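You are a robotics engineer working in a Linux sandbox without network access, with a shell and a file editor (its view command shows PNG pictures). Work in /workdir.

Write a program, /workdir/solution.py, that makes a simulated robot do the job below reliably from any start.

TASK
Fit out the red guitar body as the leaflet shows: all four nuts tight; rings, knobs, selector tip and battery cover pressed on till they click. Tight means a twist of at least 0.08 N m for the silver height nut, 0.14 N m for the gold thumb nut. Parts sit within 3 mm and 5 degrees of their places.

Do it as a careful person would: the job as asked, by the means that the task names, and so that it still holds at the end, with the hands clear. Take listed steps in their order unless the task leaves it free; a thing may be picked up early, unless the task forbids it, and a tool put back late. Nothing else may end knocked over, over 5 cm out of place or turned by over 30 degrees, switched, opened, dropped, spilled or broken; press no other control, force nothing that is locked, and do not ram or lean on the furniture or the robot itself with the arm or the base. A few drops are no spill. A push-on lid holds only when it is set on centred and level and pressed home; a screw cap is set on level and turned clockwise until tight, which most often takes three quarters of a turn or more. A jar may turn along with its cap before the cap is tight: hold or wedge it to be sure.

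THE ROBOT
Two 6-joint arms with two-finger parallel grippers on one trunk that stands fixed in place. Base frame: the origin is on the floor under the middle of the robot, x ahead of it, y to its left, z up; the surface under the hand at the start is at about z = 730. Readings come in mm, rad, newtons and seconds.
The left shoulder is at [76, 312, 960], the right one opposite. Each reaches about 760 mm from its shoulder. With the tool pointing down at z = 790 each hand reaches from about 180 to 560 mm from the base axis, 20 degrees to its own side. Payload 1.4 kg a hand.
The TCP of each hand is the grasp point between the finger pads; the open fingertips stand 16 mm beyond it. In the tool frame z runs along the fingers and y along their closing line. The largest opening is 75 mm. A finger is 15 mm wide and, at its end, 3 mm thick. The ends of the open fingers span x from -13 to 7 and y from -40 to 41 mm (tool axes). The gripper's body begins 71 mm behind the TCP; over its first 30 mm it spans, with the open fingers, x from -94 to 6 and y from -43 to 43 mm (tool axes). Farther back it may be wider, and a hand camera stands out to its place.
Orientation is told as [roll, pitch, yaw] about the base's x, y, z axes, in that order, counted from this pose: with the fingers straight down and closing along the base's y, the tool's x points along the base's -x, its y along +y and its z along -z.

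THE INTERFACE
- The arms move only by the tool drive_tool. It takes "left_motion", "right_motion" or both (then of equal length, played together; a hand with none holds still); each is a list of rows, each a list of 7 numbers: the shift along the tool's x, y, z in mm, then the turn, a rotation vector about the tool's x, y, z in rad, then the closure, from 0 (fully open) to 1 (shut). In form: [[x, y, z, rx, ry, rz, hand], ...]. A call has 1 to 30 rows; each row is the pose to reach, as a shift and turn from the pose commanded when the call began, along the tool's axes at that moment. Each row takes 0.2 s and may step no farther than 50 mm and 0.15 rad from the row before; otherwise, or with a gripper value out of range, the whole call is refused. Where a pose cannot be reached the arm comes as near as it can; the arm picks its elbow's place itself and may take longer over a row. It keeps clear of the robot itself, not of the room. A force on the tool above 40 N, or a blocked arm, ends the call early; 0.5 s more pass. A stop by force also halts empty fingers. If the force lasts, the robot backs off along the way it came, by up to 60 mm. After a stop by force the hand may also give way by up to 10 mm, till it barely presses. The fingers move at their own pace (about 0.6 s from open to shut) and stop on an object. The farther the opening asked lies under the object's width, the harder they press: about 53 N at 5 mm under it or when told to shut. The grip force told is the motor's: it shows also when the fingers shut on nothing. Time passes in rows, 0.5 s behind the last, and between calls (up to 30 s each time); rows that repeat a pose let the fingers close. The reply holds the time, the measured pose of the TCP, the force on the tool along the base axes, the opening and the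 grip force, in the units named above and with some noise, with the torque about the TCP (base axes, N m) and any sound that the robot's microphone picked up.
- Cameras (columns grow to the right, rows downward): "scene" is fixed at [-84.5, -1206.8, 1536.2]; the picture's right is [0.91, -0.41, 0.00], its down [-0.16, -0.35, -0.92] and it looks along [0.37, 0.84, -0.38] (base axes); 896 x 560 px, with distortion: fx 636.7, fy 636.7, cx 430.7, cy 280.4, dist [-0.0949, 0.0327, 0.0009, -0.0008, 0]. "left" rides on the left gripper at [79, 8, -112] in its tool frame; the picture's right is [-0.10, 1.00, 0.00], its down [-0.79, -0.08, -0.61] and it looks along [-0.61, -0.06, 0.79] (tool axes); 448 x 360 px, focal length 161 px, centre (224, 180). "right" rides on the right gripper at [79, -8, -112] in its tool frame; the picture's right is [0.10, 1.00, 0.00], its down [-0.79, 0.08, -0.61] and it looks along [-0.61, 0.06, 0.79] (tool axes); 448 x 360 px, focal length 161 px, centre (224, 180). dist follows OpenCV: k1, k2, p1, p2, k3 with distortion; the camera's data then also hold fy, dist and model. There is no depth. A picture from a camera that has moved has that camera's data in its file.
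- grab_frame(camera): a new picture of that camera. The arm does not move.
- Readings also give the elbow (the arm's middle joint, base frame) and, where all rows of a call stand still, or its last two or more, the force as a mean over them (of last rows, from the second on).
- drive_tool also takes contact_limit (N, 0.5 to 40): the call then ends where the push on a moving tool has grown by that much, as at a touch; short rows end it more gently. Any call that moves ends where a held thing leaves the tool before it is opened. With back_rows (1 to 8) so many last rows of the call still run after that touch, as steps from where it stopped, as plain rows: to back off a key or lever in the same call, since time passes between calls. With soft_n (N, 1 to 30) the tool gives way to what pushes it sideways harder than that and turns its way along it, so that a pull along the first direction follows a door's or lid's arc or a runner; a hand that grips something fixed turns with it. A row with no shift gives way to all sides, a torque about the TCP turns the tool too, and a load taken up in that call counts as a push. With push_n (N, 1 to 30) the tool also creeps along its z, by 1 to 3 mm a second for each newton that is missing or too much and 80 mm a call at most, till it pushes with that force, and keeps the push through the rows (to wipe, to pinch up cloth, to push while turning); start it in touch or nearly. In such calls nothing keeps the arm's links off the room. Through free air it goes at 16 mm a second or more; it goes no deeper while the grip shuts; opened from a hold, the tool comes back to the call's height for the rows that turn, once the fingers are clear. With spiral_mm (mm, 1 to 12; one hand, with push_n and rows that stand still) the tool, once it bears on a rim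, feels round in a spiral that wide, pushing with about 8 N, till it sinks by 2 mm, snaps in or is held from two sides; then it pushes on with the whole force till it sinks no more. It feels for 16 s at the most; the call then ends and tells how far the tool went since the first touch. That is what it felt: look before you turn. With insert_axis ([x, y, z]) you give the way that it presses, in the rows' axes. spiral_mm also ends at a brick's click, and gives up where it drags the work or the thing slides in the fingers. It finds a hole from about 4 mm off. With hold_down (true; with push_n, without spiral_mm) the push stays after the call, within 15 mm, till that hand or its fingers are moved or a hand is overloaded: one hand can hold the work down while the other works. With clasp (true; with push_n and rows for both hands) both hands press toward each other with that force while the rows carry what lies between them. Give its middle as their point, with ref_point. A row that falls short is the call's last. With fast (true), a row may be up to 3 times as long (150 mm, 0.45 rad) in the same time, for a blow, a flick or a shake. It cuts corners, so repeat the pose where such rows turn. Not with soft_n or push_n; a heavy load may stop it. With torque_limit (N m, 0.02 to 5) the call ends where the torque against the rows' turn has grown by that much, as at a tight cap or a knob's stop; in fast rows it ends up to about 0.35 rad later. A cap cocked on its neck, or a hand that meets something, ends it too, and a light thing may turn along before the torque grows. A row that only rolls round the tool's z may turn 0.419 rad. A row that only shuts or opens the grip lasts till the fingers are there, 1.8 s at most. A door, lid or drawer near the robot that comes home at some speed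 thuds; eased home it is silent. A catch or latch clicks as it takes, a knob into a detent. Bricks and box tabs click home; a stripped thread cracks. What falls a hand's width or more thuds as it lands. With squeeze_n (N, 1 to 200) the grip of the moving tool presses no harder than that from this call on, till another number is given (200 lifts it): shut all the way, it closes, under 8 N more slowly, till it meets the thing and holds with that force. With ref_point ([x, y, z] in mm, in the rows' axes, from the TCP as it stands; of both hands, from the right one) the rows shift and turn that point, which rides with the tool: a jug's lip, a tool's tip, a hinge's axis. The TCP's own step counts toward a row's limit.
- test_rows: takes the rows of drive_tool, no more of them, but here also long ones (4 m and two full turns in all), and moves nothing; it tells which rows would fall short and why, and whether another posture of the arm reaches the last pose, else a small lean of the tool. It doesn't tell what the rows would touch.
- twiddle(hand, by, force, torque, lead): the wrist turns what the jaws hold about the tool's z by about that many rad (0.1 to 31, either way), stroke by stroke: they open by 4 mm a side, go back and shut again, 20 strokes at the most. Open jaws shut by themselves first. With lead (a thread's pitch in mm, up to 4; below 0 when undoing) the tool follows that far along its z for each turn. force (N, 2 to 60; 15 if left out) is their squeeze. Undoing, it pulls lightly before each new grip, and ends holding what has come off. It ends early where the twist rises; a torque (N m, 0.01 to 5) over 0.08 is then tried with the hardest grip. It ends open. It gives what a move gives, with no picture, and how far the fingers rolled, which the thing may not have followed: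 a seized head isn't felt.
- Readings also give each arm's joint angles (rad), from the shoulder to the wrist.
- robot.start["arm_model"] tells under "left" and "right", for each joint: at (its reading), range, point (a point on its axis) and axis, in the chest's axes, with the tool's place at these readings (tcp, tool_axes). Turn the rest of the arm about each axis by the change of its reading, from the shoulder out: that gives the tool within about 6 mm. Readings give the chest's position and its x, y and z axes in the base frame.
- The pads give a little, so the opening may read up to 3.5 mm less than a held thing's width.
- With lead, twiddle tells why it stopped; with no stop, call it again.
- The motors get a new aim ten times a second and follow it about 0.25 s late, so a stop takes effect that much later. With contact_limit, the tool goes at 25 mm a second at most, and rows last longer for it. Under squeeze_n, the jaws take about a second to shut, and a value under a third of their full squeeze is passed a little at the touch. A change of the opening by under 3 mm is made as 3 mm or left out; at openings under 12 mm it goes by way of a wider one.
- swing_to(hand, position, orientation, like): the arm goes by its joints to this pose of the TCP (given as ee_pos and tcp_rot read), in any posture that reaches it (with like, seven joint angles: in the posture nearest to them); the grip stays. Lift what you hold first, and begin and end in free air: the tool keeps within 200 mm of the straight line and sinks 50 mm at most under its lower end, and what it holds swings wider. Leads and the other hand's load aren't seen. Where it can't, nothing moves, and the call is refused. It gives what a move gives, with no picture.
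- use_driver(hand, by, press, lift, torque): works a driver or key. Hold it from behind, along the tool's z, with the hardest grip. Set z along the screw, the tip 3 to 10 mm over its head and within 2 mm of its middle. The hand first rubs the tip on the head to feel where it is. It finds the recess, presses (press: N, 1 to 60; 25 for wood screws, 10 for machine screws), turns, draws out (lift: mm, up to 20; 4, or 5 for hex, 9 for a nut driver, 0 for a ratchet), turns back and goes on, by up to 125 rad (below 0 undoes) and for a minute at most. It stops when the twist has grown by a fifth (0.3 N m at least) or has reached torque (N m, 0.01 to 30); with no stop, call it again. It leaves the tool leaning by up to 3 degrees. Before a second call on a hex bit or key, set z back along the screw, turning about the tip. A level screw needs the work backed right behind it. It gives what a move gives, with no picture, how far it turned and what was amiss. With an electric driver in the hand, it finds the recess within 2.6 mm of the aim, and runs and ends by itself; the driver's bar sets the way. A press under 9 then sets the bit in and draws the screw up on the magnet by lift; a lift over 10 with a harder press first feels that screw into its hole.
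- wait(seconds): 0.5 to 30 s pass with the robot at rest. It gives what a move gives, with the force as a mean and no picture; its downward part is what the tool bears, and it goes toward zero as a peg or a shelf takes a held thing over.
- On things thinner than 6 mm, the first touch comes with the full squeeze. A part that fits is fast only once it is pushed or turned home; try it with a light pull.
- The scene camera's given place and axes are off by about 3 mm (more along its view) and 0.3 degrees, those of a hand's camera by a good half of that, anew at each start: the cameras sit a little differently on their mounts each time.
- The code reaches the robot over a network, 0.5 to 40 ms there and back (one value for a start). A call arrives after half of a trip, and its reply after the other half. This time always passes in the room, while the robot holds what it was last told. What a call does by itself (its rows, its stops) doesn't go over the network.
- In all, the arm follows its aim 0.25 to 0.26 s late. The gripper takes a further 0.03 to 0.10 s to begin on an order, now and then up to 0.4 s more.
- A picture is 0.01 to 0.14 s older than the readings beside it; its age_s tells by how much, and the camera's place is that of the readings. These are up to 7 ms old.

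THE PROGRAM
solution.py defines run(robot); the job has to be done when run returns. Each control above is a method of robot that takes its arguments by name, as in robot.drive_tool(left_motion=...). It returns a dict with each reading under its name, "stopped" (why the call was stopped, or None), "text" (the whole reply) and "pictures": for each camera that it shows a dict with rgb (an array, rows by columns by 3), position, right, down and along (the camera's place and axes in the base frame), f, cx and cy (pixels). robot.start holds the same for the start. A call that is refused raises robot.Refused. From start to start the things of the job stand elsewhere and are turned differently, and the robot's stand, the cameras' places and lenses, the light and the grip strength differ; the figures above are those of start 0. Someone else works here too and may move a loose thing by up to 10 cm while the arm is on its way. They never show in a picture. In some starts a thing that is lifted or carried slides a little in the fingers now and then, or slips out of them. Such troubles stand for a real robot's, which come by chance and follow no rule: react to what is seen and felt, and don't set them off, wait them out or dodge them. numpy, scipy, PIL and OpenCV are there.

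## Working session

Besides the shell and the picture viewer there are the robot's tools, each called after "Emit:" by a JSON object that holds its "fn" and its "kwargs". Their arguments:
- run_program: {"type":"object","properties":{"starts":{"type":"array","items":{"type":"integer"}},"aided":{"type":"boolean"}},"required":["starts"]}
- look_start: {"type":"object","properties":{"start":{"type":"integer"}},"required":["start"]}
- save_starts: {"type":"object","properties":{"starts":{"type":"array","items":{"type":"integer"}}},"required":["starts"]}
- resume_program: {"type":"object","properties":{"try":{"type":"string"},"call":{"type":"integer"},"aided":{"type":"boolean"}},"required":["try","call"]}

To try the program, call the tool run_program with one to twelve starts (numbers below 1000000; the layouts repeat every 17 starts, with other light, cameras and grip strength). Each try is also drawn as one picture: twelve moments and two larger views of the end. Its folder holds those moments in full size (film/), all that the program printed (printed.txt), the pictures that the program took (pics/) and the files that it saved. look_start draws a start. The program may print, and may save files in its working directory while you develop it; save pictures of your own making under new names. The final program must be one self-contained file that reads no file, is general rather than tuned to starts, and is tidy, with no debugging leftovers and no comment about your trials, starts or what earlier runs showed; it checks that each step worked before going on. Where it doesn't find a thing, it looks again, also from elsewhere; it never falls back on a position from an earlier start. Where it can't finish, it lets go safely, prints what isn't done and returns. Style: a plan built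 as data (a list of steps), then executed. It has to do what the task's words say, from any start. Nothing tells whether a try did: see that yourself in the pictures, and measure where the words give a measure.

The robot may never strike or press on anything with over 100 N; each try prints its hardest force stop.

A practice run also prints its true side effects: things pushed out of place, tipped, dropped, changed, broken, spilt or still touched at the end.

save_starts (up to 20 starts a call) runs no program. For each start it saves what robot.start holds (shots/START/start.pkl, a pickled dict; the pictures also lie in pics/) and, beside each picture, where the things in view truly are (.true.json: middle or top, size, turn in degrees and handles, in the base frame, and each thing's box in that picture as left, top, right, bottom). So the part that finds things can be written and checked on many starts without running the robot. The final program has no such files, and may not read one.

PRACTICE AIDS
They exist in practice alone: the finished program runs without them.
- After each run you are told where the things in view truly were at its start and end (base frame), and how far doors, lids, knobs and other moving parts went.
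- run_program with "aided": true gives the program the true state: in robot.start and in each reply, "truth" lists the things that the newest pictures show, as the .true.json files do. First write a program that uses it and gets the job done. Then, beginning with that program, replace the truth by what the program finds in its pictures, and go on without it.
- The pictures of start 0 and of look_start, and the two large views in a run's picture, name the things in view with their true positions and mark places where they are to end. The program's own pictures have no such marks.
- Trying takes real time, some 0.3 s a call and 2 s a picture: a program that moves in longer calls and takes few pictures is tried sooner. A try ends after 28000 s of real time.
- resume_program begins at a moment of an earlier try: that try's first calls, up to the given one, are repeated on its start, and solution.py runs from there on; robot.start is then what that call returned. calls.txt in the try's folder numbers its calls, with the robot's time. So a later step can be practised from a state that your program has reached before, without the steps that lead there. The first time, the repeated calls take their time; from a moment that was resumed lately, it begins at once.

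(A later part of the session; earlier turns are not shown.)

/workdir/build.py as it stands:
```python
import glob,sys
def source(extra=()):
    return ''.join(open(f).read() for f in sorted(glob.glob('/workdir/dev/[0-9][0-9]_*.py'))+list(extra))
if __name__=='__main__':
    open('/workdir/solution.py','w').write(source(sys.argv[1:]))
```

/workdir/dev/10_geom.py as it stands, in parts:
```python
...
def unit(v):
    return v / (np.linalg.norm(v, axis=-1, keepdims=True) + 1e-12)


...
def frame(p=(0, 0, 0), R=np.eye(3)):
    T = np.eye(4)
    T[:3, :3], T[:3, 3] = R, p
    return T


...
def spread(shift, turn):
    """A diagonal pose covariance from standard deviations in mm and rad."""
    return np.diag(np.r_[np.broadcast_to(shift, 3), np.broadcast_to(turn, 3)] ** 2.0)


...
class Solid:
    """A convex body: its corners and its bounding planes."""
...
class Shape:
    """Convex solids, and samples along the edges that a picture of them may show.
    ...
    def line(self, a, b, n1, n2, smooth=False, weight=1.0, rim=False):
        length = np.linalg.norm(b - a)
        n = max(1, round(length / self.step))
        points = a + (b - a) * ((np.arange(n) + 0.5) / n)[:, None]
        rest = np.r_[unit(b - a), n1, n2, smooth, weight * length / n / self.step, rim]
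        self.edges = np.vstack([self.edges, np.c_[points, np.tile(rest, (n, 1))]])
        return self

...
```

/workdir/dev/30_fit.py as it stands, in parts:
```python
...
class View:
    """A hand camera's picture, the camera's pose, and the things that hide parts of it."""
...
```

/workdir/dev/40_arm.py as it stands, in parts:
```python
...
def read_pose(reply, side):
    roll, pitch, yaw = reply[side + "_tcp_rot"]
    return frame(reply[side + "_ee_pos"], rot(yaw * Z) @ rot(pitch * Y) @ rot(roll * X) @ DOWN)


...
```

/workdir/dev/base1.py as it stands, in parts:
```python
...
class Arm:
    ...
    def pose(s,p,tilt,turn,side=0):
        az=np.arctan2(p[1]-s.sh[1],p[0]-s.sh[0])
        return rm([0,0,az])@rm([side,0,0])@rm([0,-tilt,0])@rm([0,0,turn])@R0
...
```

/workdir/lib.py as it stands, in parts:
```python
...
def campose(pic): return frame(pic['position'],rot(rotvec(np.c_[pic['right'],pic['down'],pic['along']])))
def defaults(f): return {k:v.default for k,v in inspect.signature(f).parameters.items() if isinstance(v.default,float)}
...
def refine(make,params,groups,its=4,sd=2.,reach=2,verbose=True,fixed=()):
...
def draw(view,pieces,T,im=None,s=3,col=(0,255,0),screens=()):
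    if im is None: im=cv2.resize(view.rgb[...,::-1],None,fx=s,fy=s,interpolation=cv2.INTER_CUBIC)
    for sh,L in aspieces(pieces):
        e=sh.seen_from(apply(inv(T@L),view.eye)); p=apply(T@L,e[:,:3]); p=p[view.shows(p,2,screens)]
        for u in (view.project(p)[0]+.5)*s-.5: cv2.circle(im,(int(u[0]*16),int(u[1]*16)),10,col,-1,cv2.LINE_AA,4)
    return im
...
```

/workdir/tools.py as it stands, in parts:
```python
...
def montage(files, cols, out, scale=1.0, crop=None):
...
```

```bash
cd /workdir && cat tmp/grip.py && cat tmp/gfit.py && cat tmp/kfit.py && cat truthlist.py
```

```text
from lib import *
def make(w,**k): return [(finger_shape(s,**k),frame([0,s*w/2,0])) for s in (-1,1)]
groups=[]
for run in ['007_start9','007_start4','007_start16','008_start7','008_start8']:
    D=pickle.load(open('runs/%s/log.pkl'%run,'rb'))
    for side in ('left','right'):
        E=[e for e in D['log'] if e['cam']==side and e['width']>70][::4][:10]
        groups.append(dict(views=[View(e['pic'],inv(frame(e['p'],e['R']))@campose(E[0]['pic']) if 0 else inv(frame(E[0]['p'],E[0]['R']))@campose(E[0]['pic'])) for e in E],pose=np.eye(4),prior=np.eye(4),cov=spread(1.5,.002),arg=(75.,)))
for s in range(17):
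    d=pickle.load(open('shots/%d/start.pkl'%s,'rb'))
    for side in ('left','right'):
        p=d['pictures'][side]
        groups.append(dict(views=[View(p,inv(read_pose(d,side))@campose(p))],pose=np.eye(4),prior=np.eye(4),cov=spread(1.5,.002),arg=(75.,)))
P=defaults(finger_shape)
for g in groups: g['pose']=fit(g['views'],make(75.,**P),g['pose'],g['cov'],(7,5,3)).pose
P=refine(make,P,groups,5,reach=3); P=refine(make,P,groups,5)
t=np.array([g['pose'][:3,3] for g in groups]); print(t.mean(0),t.std(0)); print(t[:10].tolist().__repr__()[:0],t[:10].ravel()); print(np.array([g['score'] for g in groups]))
montage([draw(g['views'][0],make(75.,**P),g['pose'],s=3)[420:750,280:1060] for g in groups[:2]+groups[10:14]],2,'tmp/a.png')
import sys; sys.path.insert(0,'/workdir'); sys.path.insert(0,'/workdir/dev')
from tools import *
from base1 import Kin, rm, rv
from scipy.optimize import least_squares
np.set_printoptions(suppress=True,linewidth=200,precision=2)
G0=np.array([-28.5,19.3,35,46.5,19.3,35, -93.5,-81,39.5,11, -87.5,86,24.5,13.5,10.5,23.5, 66,-79,8.5])
def samples(G):
    P=[];N=[]
    def poly(v):
        v=np.array(v,float)
        for a,b in zip(v,np.roll(v,-1,0)):
            d=b-a; L=np.linalg.norm(d); n=max(2,int(round(L/4/2)*2)) if False else NS[len(P)] if len(P)<len(NS) else NS.append(max(2,int(L/3))) or NS[-1]
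            t=np.linspace(2.5/L,1-2.5/L,n)[:,None]; P.append(a+t*d); N.append(np.tile([d[1]/L,-d[0]/L],(n,1)))
    box=lambda x,y,a,b:[(x-a,y-b),(x+a,y-b),(x+a,y+b),(x-a,y+b)]
    poly(box(G[0],0,G[1],G[2])); poly(box(G[3],0,G[4],G[5])); poly(box(*G[6:10]))
    x,y,a,b,c,d=G[10:16]
    poly(np.array([(-a,-b),(-c,-b),(-c,-d),(c,-d),(c,-b),(a,-b),(a,b),(c,b),(c,d),(-c,d),(-c,b),(-a,b)])+[x,y])
    t=np.linspace(0,2*np.pi,16,endpoint=False); u=np.c_[np.cos(t),np.sin(t)]; P.append(G[16:18]+G[18]*u); N.append(u)
    P=np.vstack(P);N=np.vstack(N); return np.c_[P,0*P[:,0]],np.c_[N,0*P[:,0]]
NS=[]
def cam(pic):
    u,_,v=np.linalg.svd(np.c_[pic['right'],pic['down'],pic['along']]); return u@v,np.array(pic['position'])
def pj(Xc): return Xc[:,:2]/Xc[:,2:]*161.4+[223.5,179.5]
def fit(e,Rg,tg,G,mask):
    "guitar pose in camera frame"
    Rc,c=cam(e['pic']); R=Rc.T@Rg; t=Rc.T@(tg-c); P,N=samples(G)
    im=e['pic']['rgb'][...,0].astype(np.float32)
    def meas(R,t,rng):
        X=P@R.T+t; u=pj(X); tt=pj((P+.5*np.c_[-N[:,1],N[:,0],0*N[:,0]])@R.T+t)-u; n=np.c_[tt[:,1],-tt[:,0]]; n/=np.linalg.norm(n,axis=1)[:,None]
        n*=np.sign(((pj((P+.5*N)@R.T+t)-u)*n).sum(1))[:,None]
        d=np.arange(-rng-1,rng+1.01,.25); S=(u[:,None]+d[:,None]*n[:,None]).astype(np.float32)
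        pr=cv2.remap(im,S[...,0],S[...,1],cv2.INTER_LINEAR); g=pr[:,8:]-pr[:,:-8]; d=d[4:-4]
        ok=(X[:,2]>30)&(cv2.remap(mask,S[...,0],S[...,1],cv2.INTER_NEAREST).min(1)>0)
        return X,u,n,d,g*ok[:,None],ok
    best=None
    X,u,n,d,g,ok=meas(R,t,1); gx=cv2.Sobel(cv2.GaussianBlur(im,(0,0),1.5),5,1,0)*mask; gy=cv2.Sobel(cv2.GaussianBlur(im,(0,0),1.5),5,0,1)*mask
    for dx in np.arange(-24,25,2):
        for dy in np.arange(-24,25,2):
            S=pj(X+Rc.T@[dx,dy,0]).astype(np.float32)[None]
            sc=np.clip(cv2.remap(gx,S[...,0],S[...,1],1)[0]*n[:,0]+cv2.remap(gy,S[...,0],S[...,1],1)[0]*n[:,1],-150,150).sum()
            if best is None or sc>best[0]: best=(sc,dx,dy)
    t=t+Rc.T@[best[1],best[2],0]
    for rng in (6,5,4,3,2,2,2):
        X,u,n,d,g,ok=meas(R,t,rng); k=g.argmax(1); m=g.max(1)
        w=np.clip(g-.6*m[:,None],0,None)*(np.abs(d-d[k][:,None])<1.6); off=(w*d).sum(1)/(w.sum(1)+1e-6); good=ok&(m>35)
        if good.sum()<40: return None
        tgt=u+off[:,None]*n
        f=lambda x:np.r_[((pj(P@(rm(x[3:])@R).T+t+x[:3])-tgt)*n).sum(1)[good],x[:3]/100,x[3:]]
        r=least_squares(f,np.zeros(6),loss='cauchy',f_scale=rng/5); R=rm(r.x[3:])@R; t=t+r.x[:3]
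    res=((pj(P@R.T+t)-tgt)*n).sum(1); good&=np.abs(res)<.8
    return dict(R=R,t=t,tgt=tgt,n=n,good=good,rms=res[good].std())
if __name__=='__main__':
  out={}
  for s,c in ((9,(467,42)),(4,(564,-56)),(16,(464,-106))):
    D=pickle.load(open('runs/007_start%d/log.pkl'%s,'rb')); out[s]=[]
    for side in ('left','right'):
        E=[e for e in D['log'] if e['cam']==side]
        med=np.percentile([e['pic']['rgb'].max(2) for e in E],80,axis=0); m=np.zeros((360,448),np.uint8); m[140:,80:370]=med[140:,80:370]<110
        cv2.imwrite('tmp/mask_%s.png'%side,m*255); mask=1-cv2.dilate(m,np.ones((5,5),np.uint8))
        for e in E:
            if e['name'] in('guitar','survey'):
                r=fit(e,rm([0,0,-np.pi/2]),np.array([*c,777.]),G0,mask)
                if r and r['good'].sum()>150: r.update(q=e['q'],cq=e['cq'],side=side,p=e['p'],Rt=e['R'],cam=cam(e['pic']),F=e['F']); out[s].append(r)
    print(s,len(out[s]),np.median([r['rms'] for r in out[s]]))
    for r in out[s][::50]:
        Rc,cp=r['cam']; print(r['side'],r['good'].sum(),Rc@r['t']+cp,np.degrees(rv(Rc@r['R']@rm([0,0,np.pi/2]))))
  pickle.dump(out,open('tmp/gfit.pkl','wb'))
from gfit import *
out=pickle.load(open('tmp/gfit.pkl','rb')); samples(G0)
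C={9:(467,42),4:(564,-56),16:(464,-106)}
def feats(K,r):
    p,R,J=K.fk(r['q'],True)
    # gravity lever of a point mass near the gripper
    pc=p-R[:,2]*130-R[:,0]*44
    A=J[3:].T; Jc=J[:3].T+np.cross(A,pc-p)
    return p,R,J,-Jc[:,2]/500,r['cq']-r['q']
def model(K,r,x,mode):
    p,R,J,g,fr=r.setdefault('ft',feats(K,r))
    dq=x[:6].copy()
    if 'g' in mode: dq+=x[12:18]*g
    if 'f' in mode: dq+=x[18:24]*fr*50
    if 's' in mode: dq+=x[24:30]*np.tanh(g*200)
    p2,R2=K.fk(r['q']+dq)
    Rc,c=r['cam']; Rm=R.T@Rc; tm=R.T@(c-p)
    return R2@Rm@rm(x[9:12]),p2+R2@(tm+x[6:9]*300)
P,N=samples(G0)
def dev(r,Rc,c,tg):
    X=(P[r['good']][::6]@rm([0,0,-np.pi/2]).T+tg-c)@Rc
    return ((pj(X)-r['tgt'][r['good']][::6])*r['n'][r['good']][::6]).sum(1)
if __name__=='__main__':
 for s in out:
  D=pickle.load(open('runs/007_start%d/log.pkl'%s,'rb'))
  for side in ('left','right'):
    K=Kin(D['model'][side]); E=[r for r in out[s] if r['side']==side]
    for mode in ('','g','gf','gfs'):
        sig=np.r_[[.03]*6,[1.5/300]*3,[.003]*3,[.03]*18]
        f=lambda x:np.concatenate([dev(r,*model(K,r,x,mode),np.array([*C[s],777.])+x[30:]*300) for r in E]+[x/np.r_[sig,.5/300,.5/300,2/300]*.5])
        r=least_squares(f,np.zeros(33),loss='soft_l1',f_scale=.5,max_nfev=15); x=r.x
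        print(s,side,len(E),'%3s'%mode,'rms %.2f'%np.sqrt(np.mean(r.fun[:-33]**2)),'off',np.round(x[:6]*1000).astype(int),'mnt',np.round(x[6:9]*300,1),np.round(x[9:12]*1000).astype(int),*[np.round(x[12+6*i:18+6*i]*1000).astype(int) for i in range(len(mode))],np.round(x[32]*300,1))
import json,glob,sys
from collections import defaultdict
by=defaultdict(list)
keys=set()
for i in range(17):
    seen={}
    for c in ['scene','left','right']:
        for t in json.load(open(f'shots/{i}/pics/000_{c}.true.json'))['things']:
            seen[(t['name'],tuple(t.get('centre',t.get('top'))))]=t
            keys|=set(t)
    for (n,c),t in seen.items(): by[n].append((i,t))
print(keys)
for n,l in by.items():
    print(n, l[0][1]['size'])
    print('   ', ' | '.join('%d:(%d,%d,%d) y%d%s'%(i,*t['centre'],t['yaw'],(' T%d'%t['tilt']) if t['tilt'] else '') for i,t in l))
```

View /workdir/start0/pics/000_scene.png

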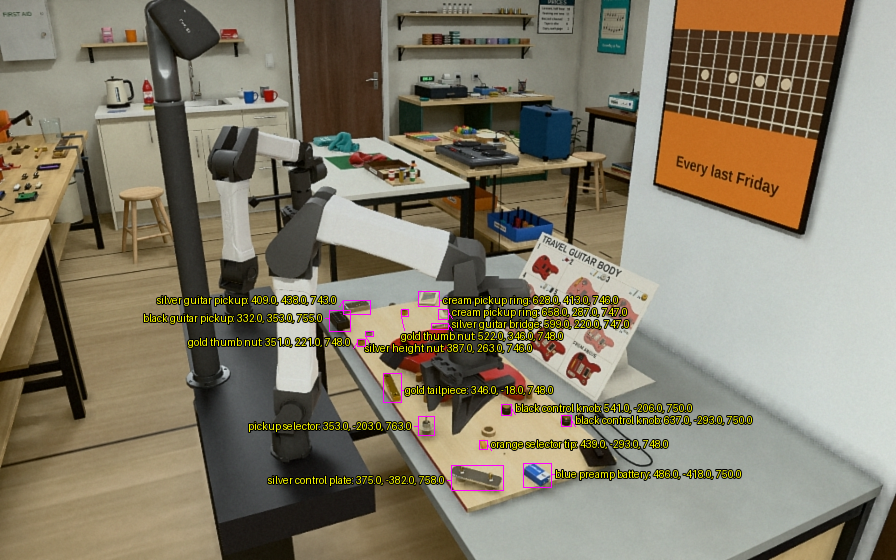

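```bash
cd /workdir && cat > tmp/own.py <<'E'
from lib import *
D=pickle.load(open('runs/008_start8/log.pkl','rb'))
E=[e for e in D['log'] if e['name']=='own']
print([(e['side'],e['cam'],round(e['width'],1)) for e in E])
ims=[cv2.resize(e['pic']['rgb'][120:360,60:390,::-1],None,fx=2.4,fy=2.4,interpolation=cv2.INTER_CUBIC) for e in E if e['cam']=='left'][:4]
ims=[np.clip((i/255.)**.6*255,0,255).astype(np.uint8) for i in ims]
montage(ims,2,'tmp/a.png')
E
python3 tmp/own.py
```

```text
[('right', 'right', 74.9), ('right', 'right', 74.9), ('right', 'right', 0.0), ('right', 'right', 0.0)]Traceback (most recent call last):
  File "/workdir/tmp/own.py", line 7, in <module>
    montage(ims,2,'tmp/a.png')
    ~~~~~~~^^^^^^^^^^^^^^^^^^^
  File "/workdir/tools.py", line 9, in montage
    h=max(i.shape[0] for i in ims); w=max(i.shape[1] for i in ims)
ValueError: max() iterable argument is empty
```

View /workdir/tmp/a.png

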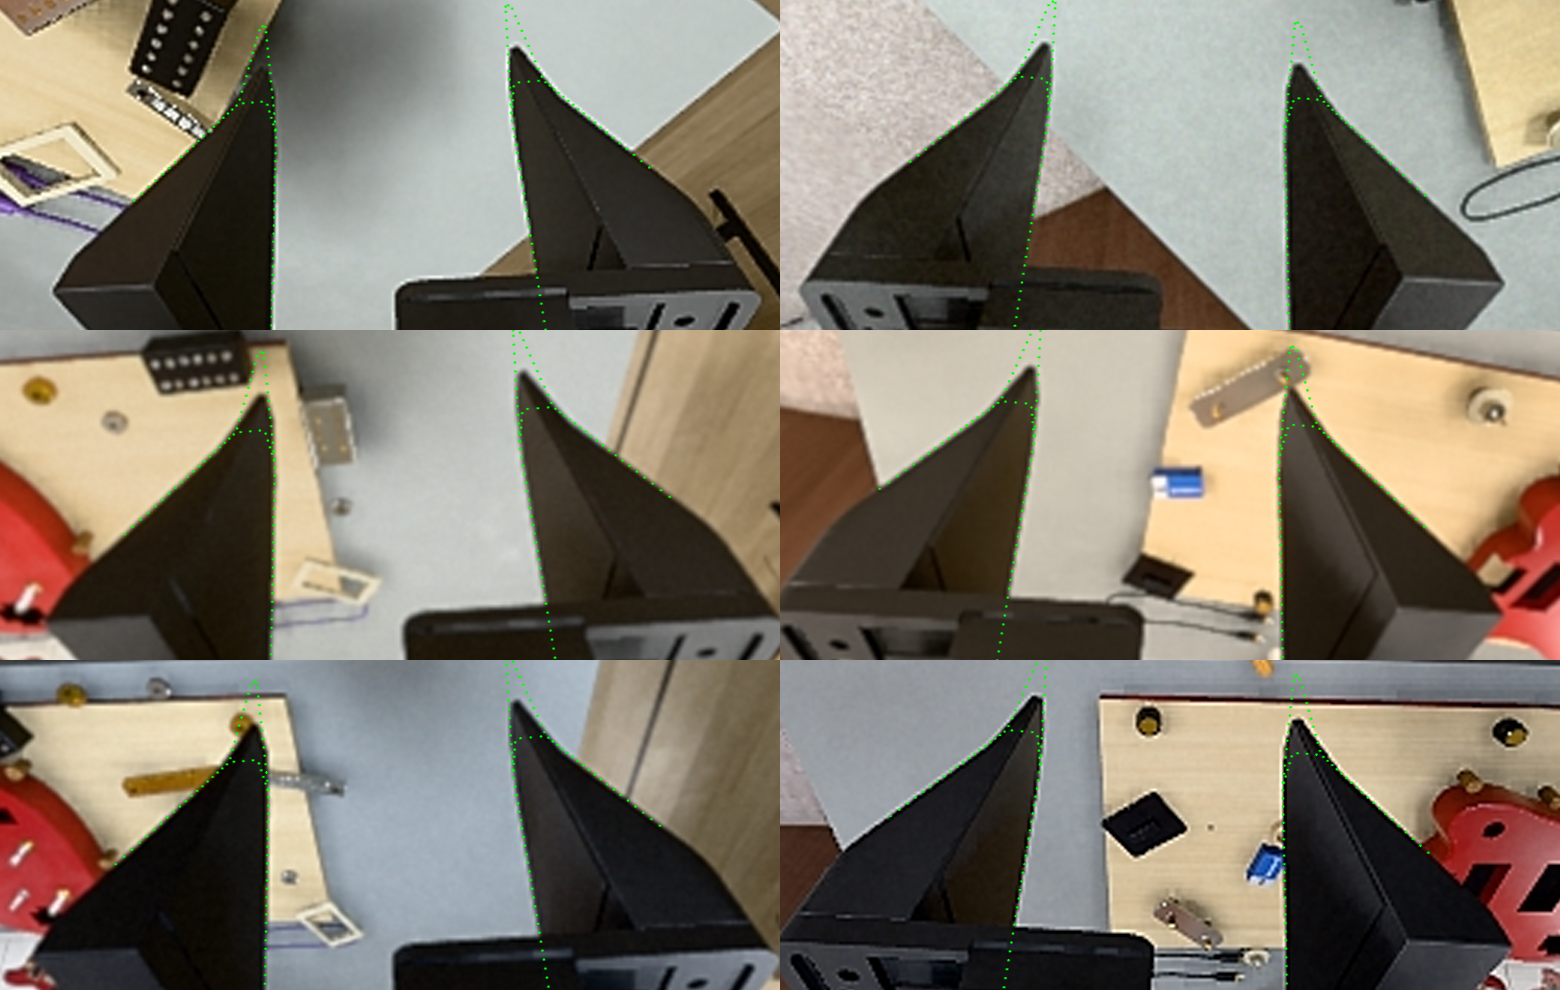

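```bash
cd /workdir && sed -i "s/if e\['cam'\]=='left'\]\[:4\]/]/" tmp/own.py && python3 tmp/own.py
```

```text
[('right', 'right', 74.9), ('right', 'right', 74.9), ('right', 'right', 0.0), ('right', 'right', 0.0)]
```

View /workdir/tmp/a.png

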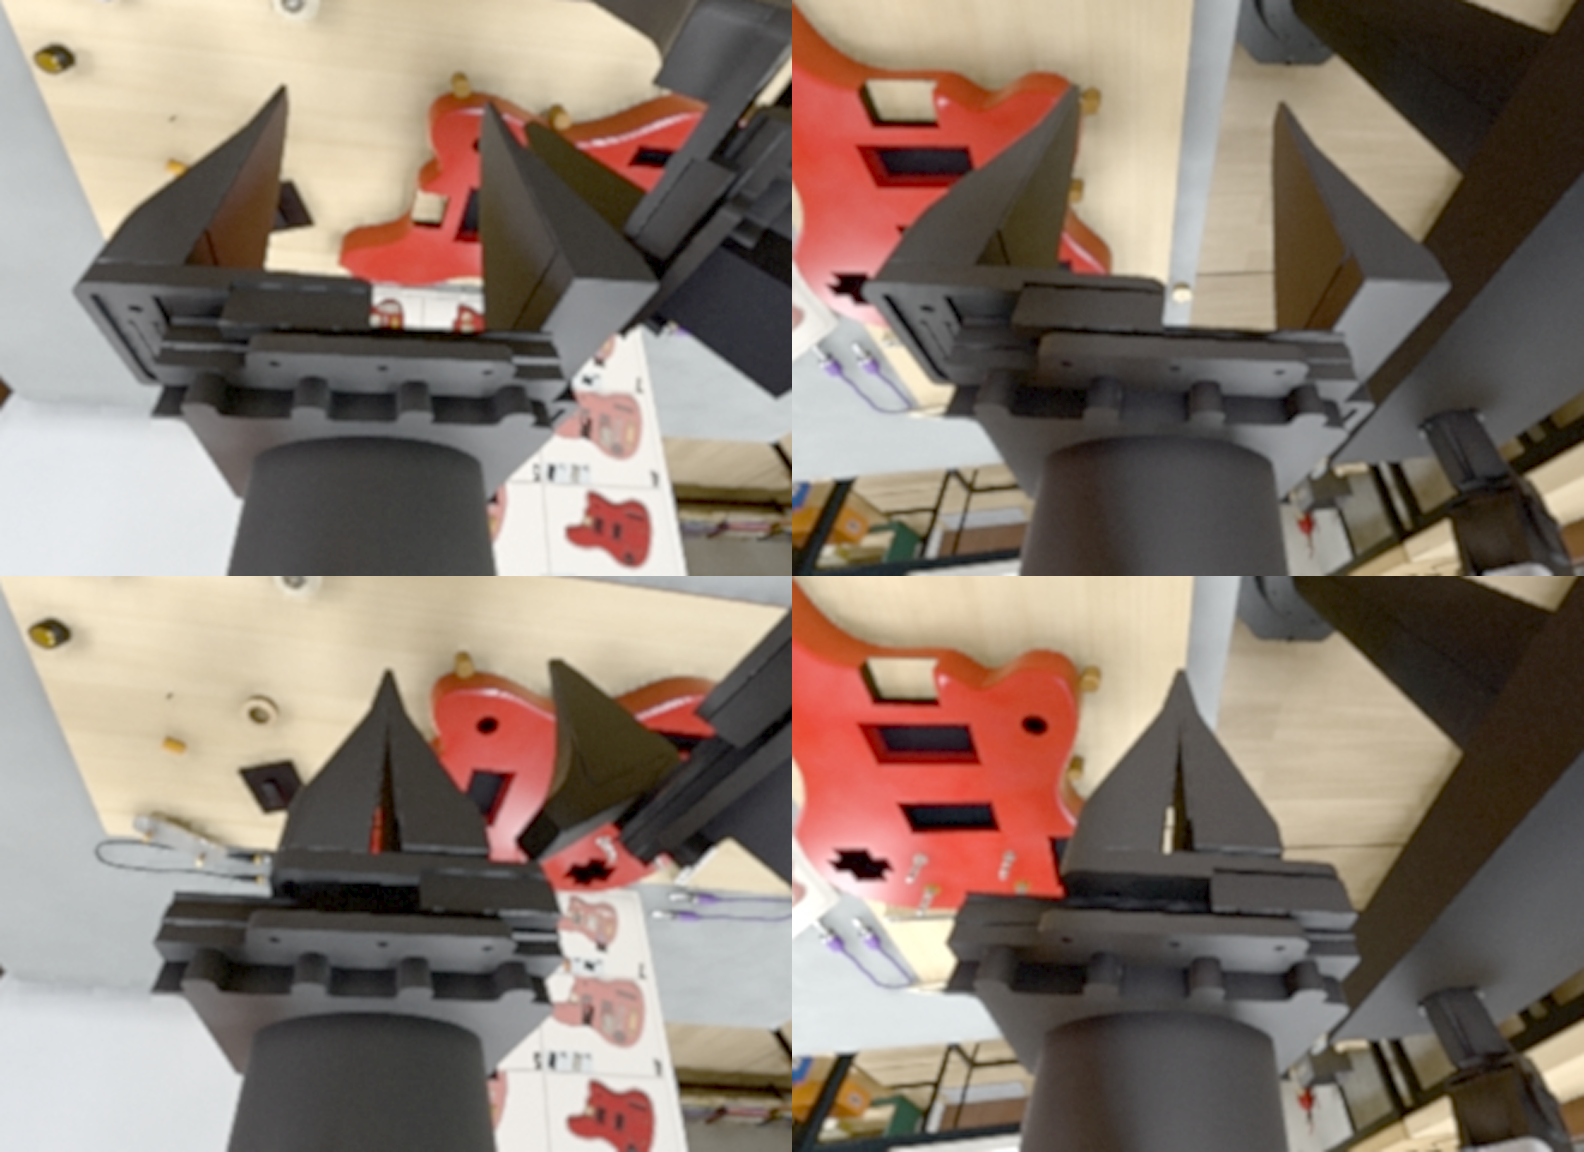

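```bash
cd /workdir && cat > tmp/grip.py <<'E'
from lib import *
def lines(side,inner=True,tx=5.,ty=1.4,tz=16.,ax=6.,ay=3.6,bx=7.,by=7.,cx=8.,cy=21.,ux=2.,uy=0.,vx=-12.,vy=0.,wx=-50.,wy=2.):
    s=Shape(2.); n=unit(np.array([.6,0,-.8])); m=np.array([1,side,1.])
    outer=np.array([[tx,ty,tz-.8],[ax,ay,6],[bx,by,-4],[cx,cy,-46]])*m
    back=np.array([[ux,uy,tz-.8],[vx,vy,0],[wx,wy,-36]])*m
    for P in ([outer,back] if inner else [outer]):
        for a,b in zip(P,P[1:]): s.line(a,b,n,n)
    s.line(np.array([(tx+ux)/2,.2,tz])*m,np.array([(tx+ux)/2,1.,tz])*m,n,n,weight=8)
    s.solids.append(Solid(np.array([[0,0,500],[1,0,500],[0,1,500],[0,0,501.]])))
    return s
def make(w,**k): return [(lines(s,w>30,**k),frame([0,s*w/2,0])) for s in (-1,1)]
groups=[]
def mount(e): return inv(frame(e['p'],e['R']))@campose(e['pic'])
for run in ['007_start9','007_start4','007_start16','008_start7','008_start8']:
    D=pickle.load(open('runs/%s/log.pkl'%run,'rb'))
    for side in ('left','right'):
        E=[e for e in D['log'] if e['cam']==side and e['width']>70][::4][:10]
        groups.append(dict(views=[View(e['pic'],mount(E[0])) for e in E],pose=np.eye(4),prior=np.eye(4),cov=spread(1.5,.002),arg=(75.,)))
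for s in range(17):
    d=pickle.load(open('shots/%d/start.pkl'%s,'rb'))
    for side in ('left','right'):
        p=d['pictures'][side]
        groups.append(dict(views=[View(p,inv(read_pose(d,side))@campose(p))],pose=np.eye(4),prior=np.eye(4),cov=spread(1.5,.002),arg=(75.,)))
M=np.array([g['views'][0].pose[:3,3] for g in groups]); print('reported',M[0::2].mean(0),M[1::2].mean(0),M[0::2].std(0))
P=defaults(lines)
for g in groups: g['pose']=fit(g['views'],make(75.,**P),g['pose'],g['cov'],(7,5,3)).pose
P=refine(make,P,groups,5,reach=4,fixed=['tz']); P=refine(make,P,groups,5,fixed=['tz'])
t=np.array([g['pose'][:3,3] for g in groups]); print(t.mean(0),t.std(0)); print(t[0::2].mean(0),t[1::2].mean(0)); print(np.array([g['score'] for g in groups]))
print('true mount sd',(M-t)[0::2].std(0),(M-t)[1::2].std(0))
ims=[draw(g['views'][0],make(75.,**P),g['pose'],s=3)[420:750,280:1060] for g in groups[:2]+groups[10:12]]
for run,k in (('008_start7',7),('008_start8',9)):
    D=pickle.load(open('runs/%s/log.pkl'%run,'rb')); E=[e for e in D['log'] if e['name']=='own' and e['width']<5]
    V=[View(e['pic'],groups[k]['views'][0].pose) for e in E]
    r=fit(V,make(0.,**P),groups[k]['pose'],spread(1.5,.002)); print(r.pose[:3,3],groups[k]['pose'][:3,3],r.score)
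    ims.append(draw(V[0],make(0.,**P),groups[k]['pose'],s=3)[420:750,280:1060])
montage(ims,2,'tmp/a.png')
E
python3 tmp/grip.py
```

```text
reported [  79.09    7.53 -112.25] [  79.2    -7.58 -112.02] [0.66 0.56 0.16]
score 0.815 tx=5.0, ty=0.6, ax=11.3, ay=-0.3, bx=4.4, by=6.9, cx=9.0, cy=18.4, ux=0.5, uy=-0.8, vx=-16.0, vy=-0.5, wx=-48.0, wy=1.6 | last step 1.85
score 0.854 tx=6.5, ty=1.2, ax=10.6, ay=0.7, bx=2.4, by=9.0, cx=7.2, cy=20.8, ux=-3.2, uy=-0.3, vx=-19.1, vy=0.3, wx=-52.3, wy=2.7 | last step 0.54
[-0.15 -0.46 -0.44] [1.58 1.46 1.66]
[-0.08 -0.48 -0.91] [-0.23 -0.44  0.02]
[0.87 0.86 0.84 0.86 0.87 0.87 0.84 0.76 0.85 0.79 0.9  0.9  0.89 0.92 0.81 0.87 0.83 0.9  0.79 0.91 0.82 0.92 0.75 0.86 0.81 0.85 0.87 0.9  0.81 0.89 0.87 0.86 0.8  0.85 0.83 0.88 0.83 0.84 0.89
 0.83 0.88 0.88 0.89 0.86]
true mount sd [1.35 0.89 1.87] [1.33 1.41 1.27]
[-0.29 -0.98 -0.89] [ 1.42 -1.21  0.15] 0.480290164348444
[-2.51 -0.64 -2.92] [-0.66 -0.85 -1.73] 0.4539036644193294
```

View /workdir/tmp/a.png

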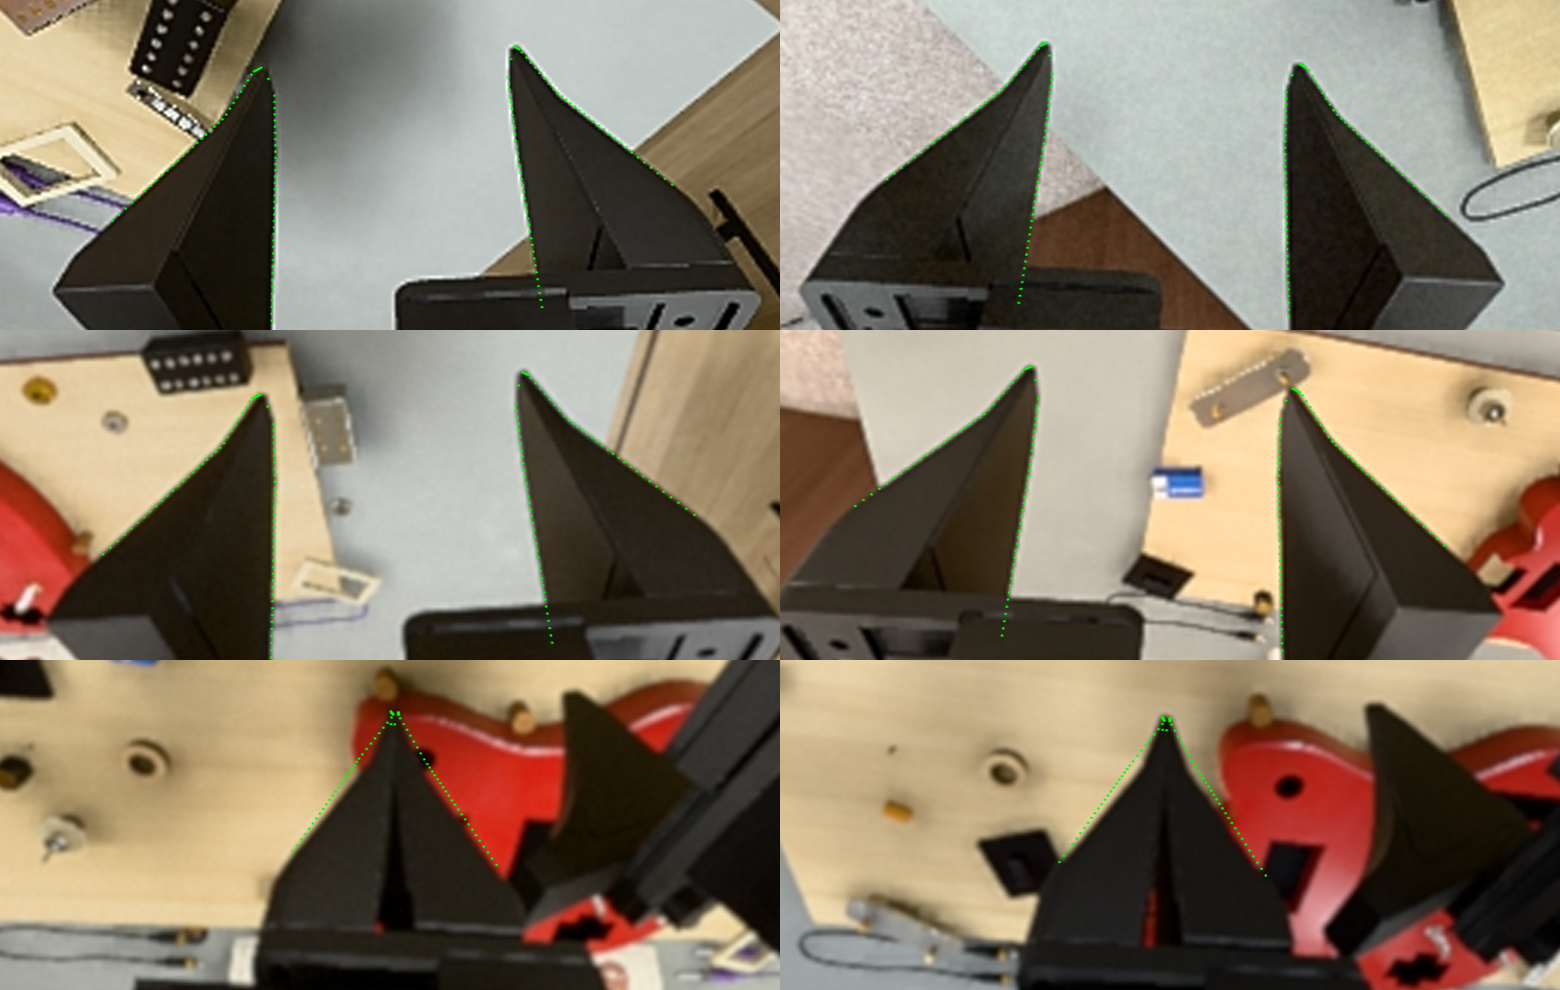

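```bash
cd /workdir && python3 - <<'E'
s=open('tmp/grip.py').read()
s=s.replace("ax=6.,ay=3.6,bx=7.,by=7.,cx=8.,cy=21.,ux=2.,uy=0.,vx=-12.,vy=0.,wx=-50.,wy=2.","ax=6.5,ay=3.,az=5.,by=5.5,bz=-6.,cx=7.,cy=21.,ux=-3.,uy=0.,vx=-19.,vy=0.,wx=-52.,wy=2.5").replace("[ax,ay,6],[bx,by,-4]","[ax,ay,az],[ax,by,bz]")
s=s.replace("P=refine(make,P,groups,5,reach=4,fixed=['tz']); P=refine(make,P,groups,5,fixed=['tz'])","""shut=[]
for run,k in (('008_start7',7),('008_start8',9)):
    D=pickle.load(open('runs/%s/log.pkl'%run,'rb')); E=[e for e in D['log'] if e['name']=='own' and e['width']<5]
    shut.append(dict(k=k,views=[View(e['pic'],groups[k]['views'][0].pose) for e in E]*6,cov=spread(.03,.0001),arg=(0.,)))
for it in range(6):
    for g in shut: g['pose']=g['prior']=groups[g['k']]['pose']
    P=refine(make,P,groups+shut,2,reach=3 if it<2 else 2,fixed=['tz','az','bz'])""")
open('tmp/grip.py','w').write(s)
E
python3 tmp/grip.py
```

```text
reported [  79.09    7.53 -112.25] [  79.2    -7.58 -112.02] [0.66 0.56 0.16]
score 0.837 tx=5.7, ty=1.3, ax=5.1, ay=4.3, by=5.4, cx=5.2, cy=21.7, ux=-5.6, uy=-0.4, vx=-19.3, vy=-0.3, wx=-53.1, wy=2.3 | last step 1.02
score 0.845 tx=5.2, ty=1.2, ax=4.2, ay=4.4, by=5.5, cx=4.6, cy=21.4, ux=-6.9, uy=-0.4, vx=-20.3, vy=-0.3, wx=-54.0, wy=2.2 | last step 0.36
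score 0.849 tx=4.8, ty=1.1, ax=3.3, ay=4.5, by=5.6, cx=3.8, cy=21.4, ux=-7.0, uy=-0.4, vx=-21.0, vy=-0.2, wx=-54.1, wy=2.2 | last step 0.32
score 0.848 tx=4.1, ty=0.9, ax=2.7, ay=4.4, by=5.5, cx=3.4, cy=21.1, ux=-7.5, uy=-0.4, vx=-21.4, vy=-0.2, wx=-54.2, wy=2.1 | last step 0.15
score 0.846 tx=3.7, ty=0.8, ax=2.4, ay=4.3, by=5.3, cx=3.2, cy=20.7, ux=-8.0, uy=-0.4, vx=-21.5, vy=-0.3, wx=-54.2, wy=2.0 | last step 0.11
score 0.846 tx=3.4, ty=0.7, ax=2.1, ay=4.2, by=5.2, cx=3.0, cy=20.4, ux=-8.4, uy=-0.4, vx=-21.7, vy=-0.4, wx=-54.2, wy=1.9 | last step 0.20
[ 4.68 -0.46 -1.46] [1.56 1.45 1.65]
[ 4.75 -0.38 -1.92] [ 4.6  -0.54 -0.99]
[0.87 0.85 0.84 0.84 0.86 0.87 0.82 0.77 0.85 0.79 0.9  0.89 0.88 0.89 0.81 0.86 0.82 0.9  0.79 0.89 0.82 0.9  0.75 0.85 0.81 0.85 0.87 0.89 0.82 0.89 0.85 0.85 0.8  0.86 0.83 0.87 0.82 0.84 0.89
 0.84 0.87 0.88 0.88 0.86]
true mount sd [1.33 0.89 1.86] [1.31 1.39 1.24]
[ 5.51 -1.29 -0.93] [ 6.31 -1.27 -0.98] 0.7678884838095683
[ 3.44 -0.88 -2.9 ] [ 4.24 -0.94 -2.87] 0.79044670722102
```

View /workdir/tmp/a.png

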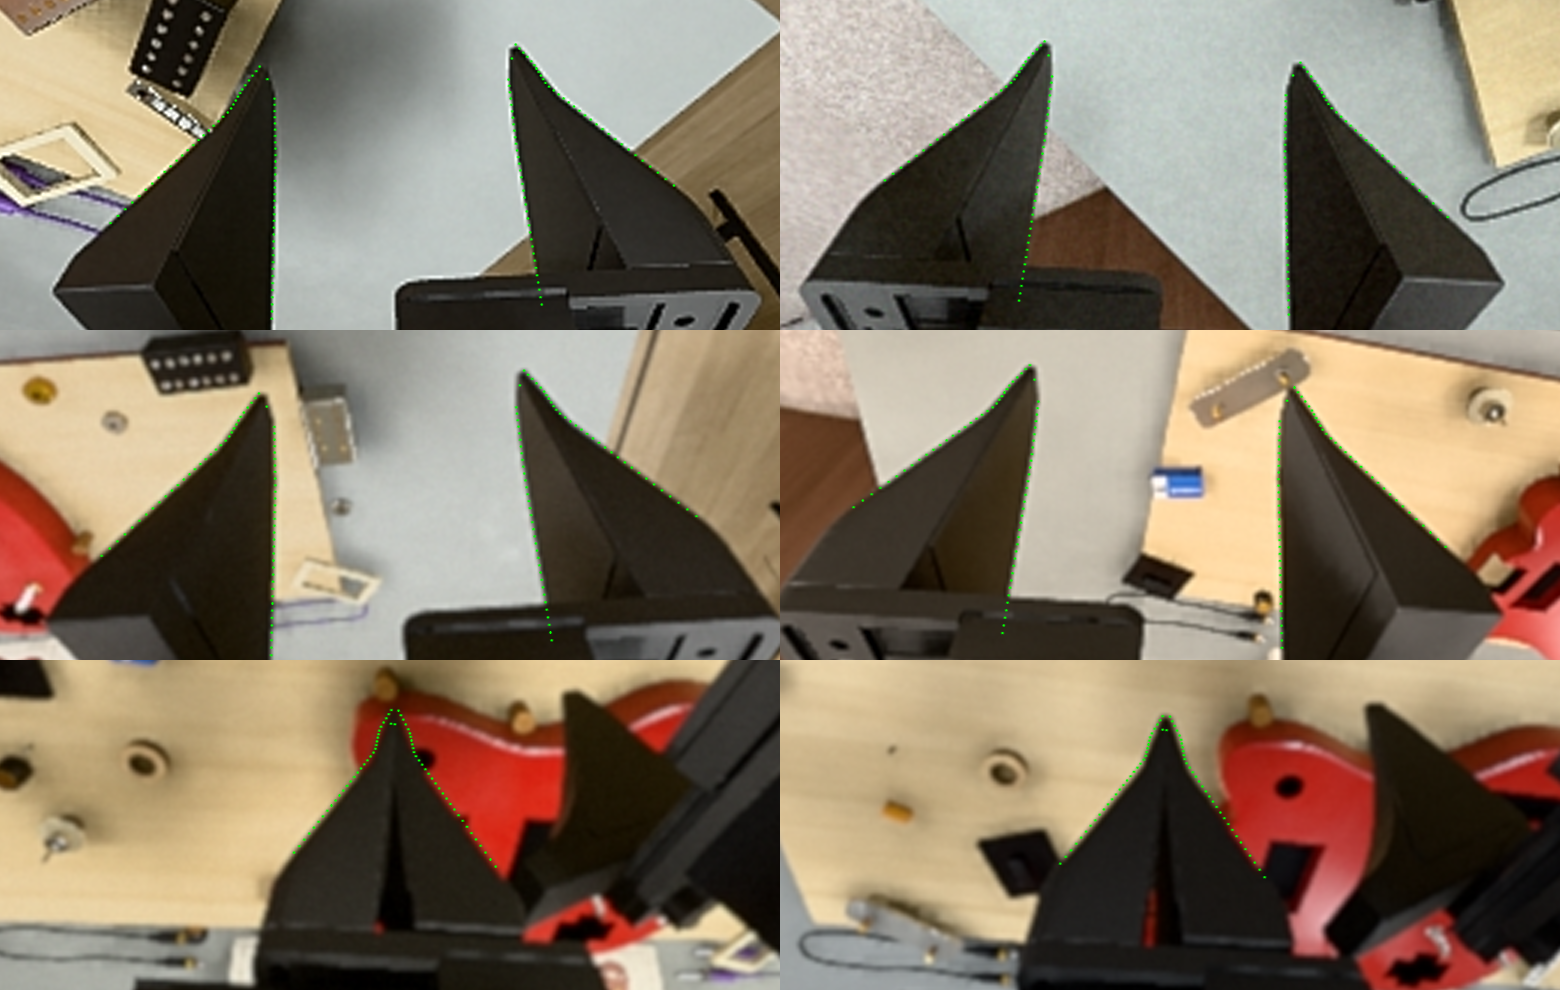

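```bash
cd /workdir && ls runs/ && ls runs/00[1-6]* | head -60 && head -c 2500 runs/002_*/printed.txt; ls tmp
```

```text
002_start1
003_start9
004_start4
004_start9
005_start9
006_start9
007_start16
007_start4
007_start9
008_start7
008_start8
runs/002_start1:
pics

runs/003_start9:
calls.txt
film
film.png
log.pkl
pics
printed.txt
solution.py

runs/004_start4:
calls.txt
d.pkl
film
film.png
pics
printed.txt
solution.py

runs/004_start9:
calls.txt
d.pkl
film
film.png
pics
printed.txt
solution.py

runs/005_start9:
calls.txt
film
film.png
pics
printed.txt
solution.py

runs/006_start9:
calls.txt
d.pkl
film
film.png
pics
printed.txt
solution.py
a.png
an.py
b.png
c.png
finger.py
finger2.py
gfit.pkl
gfit.py
grip.py
kfit.py
leaf.py
mask_left.png
mask_right.png
own.pyhead: cannot open 'runs/002_*/printed.txt' for reading: No such file or directory
```

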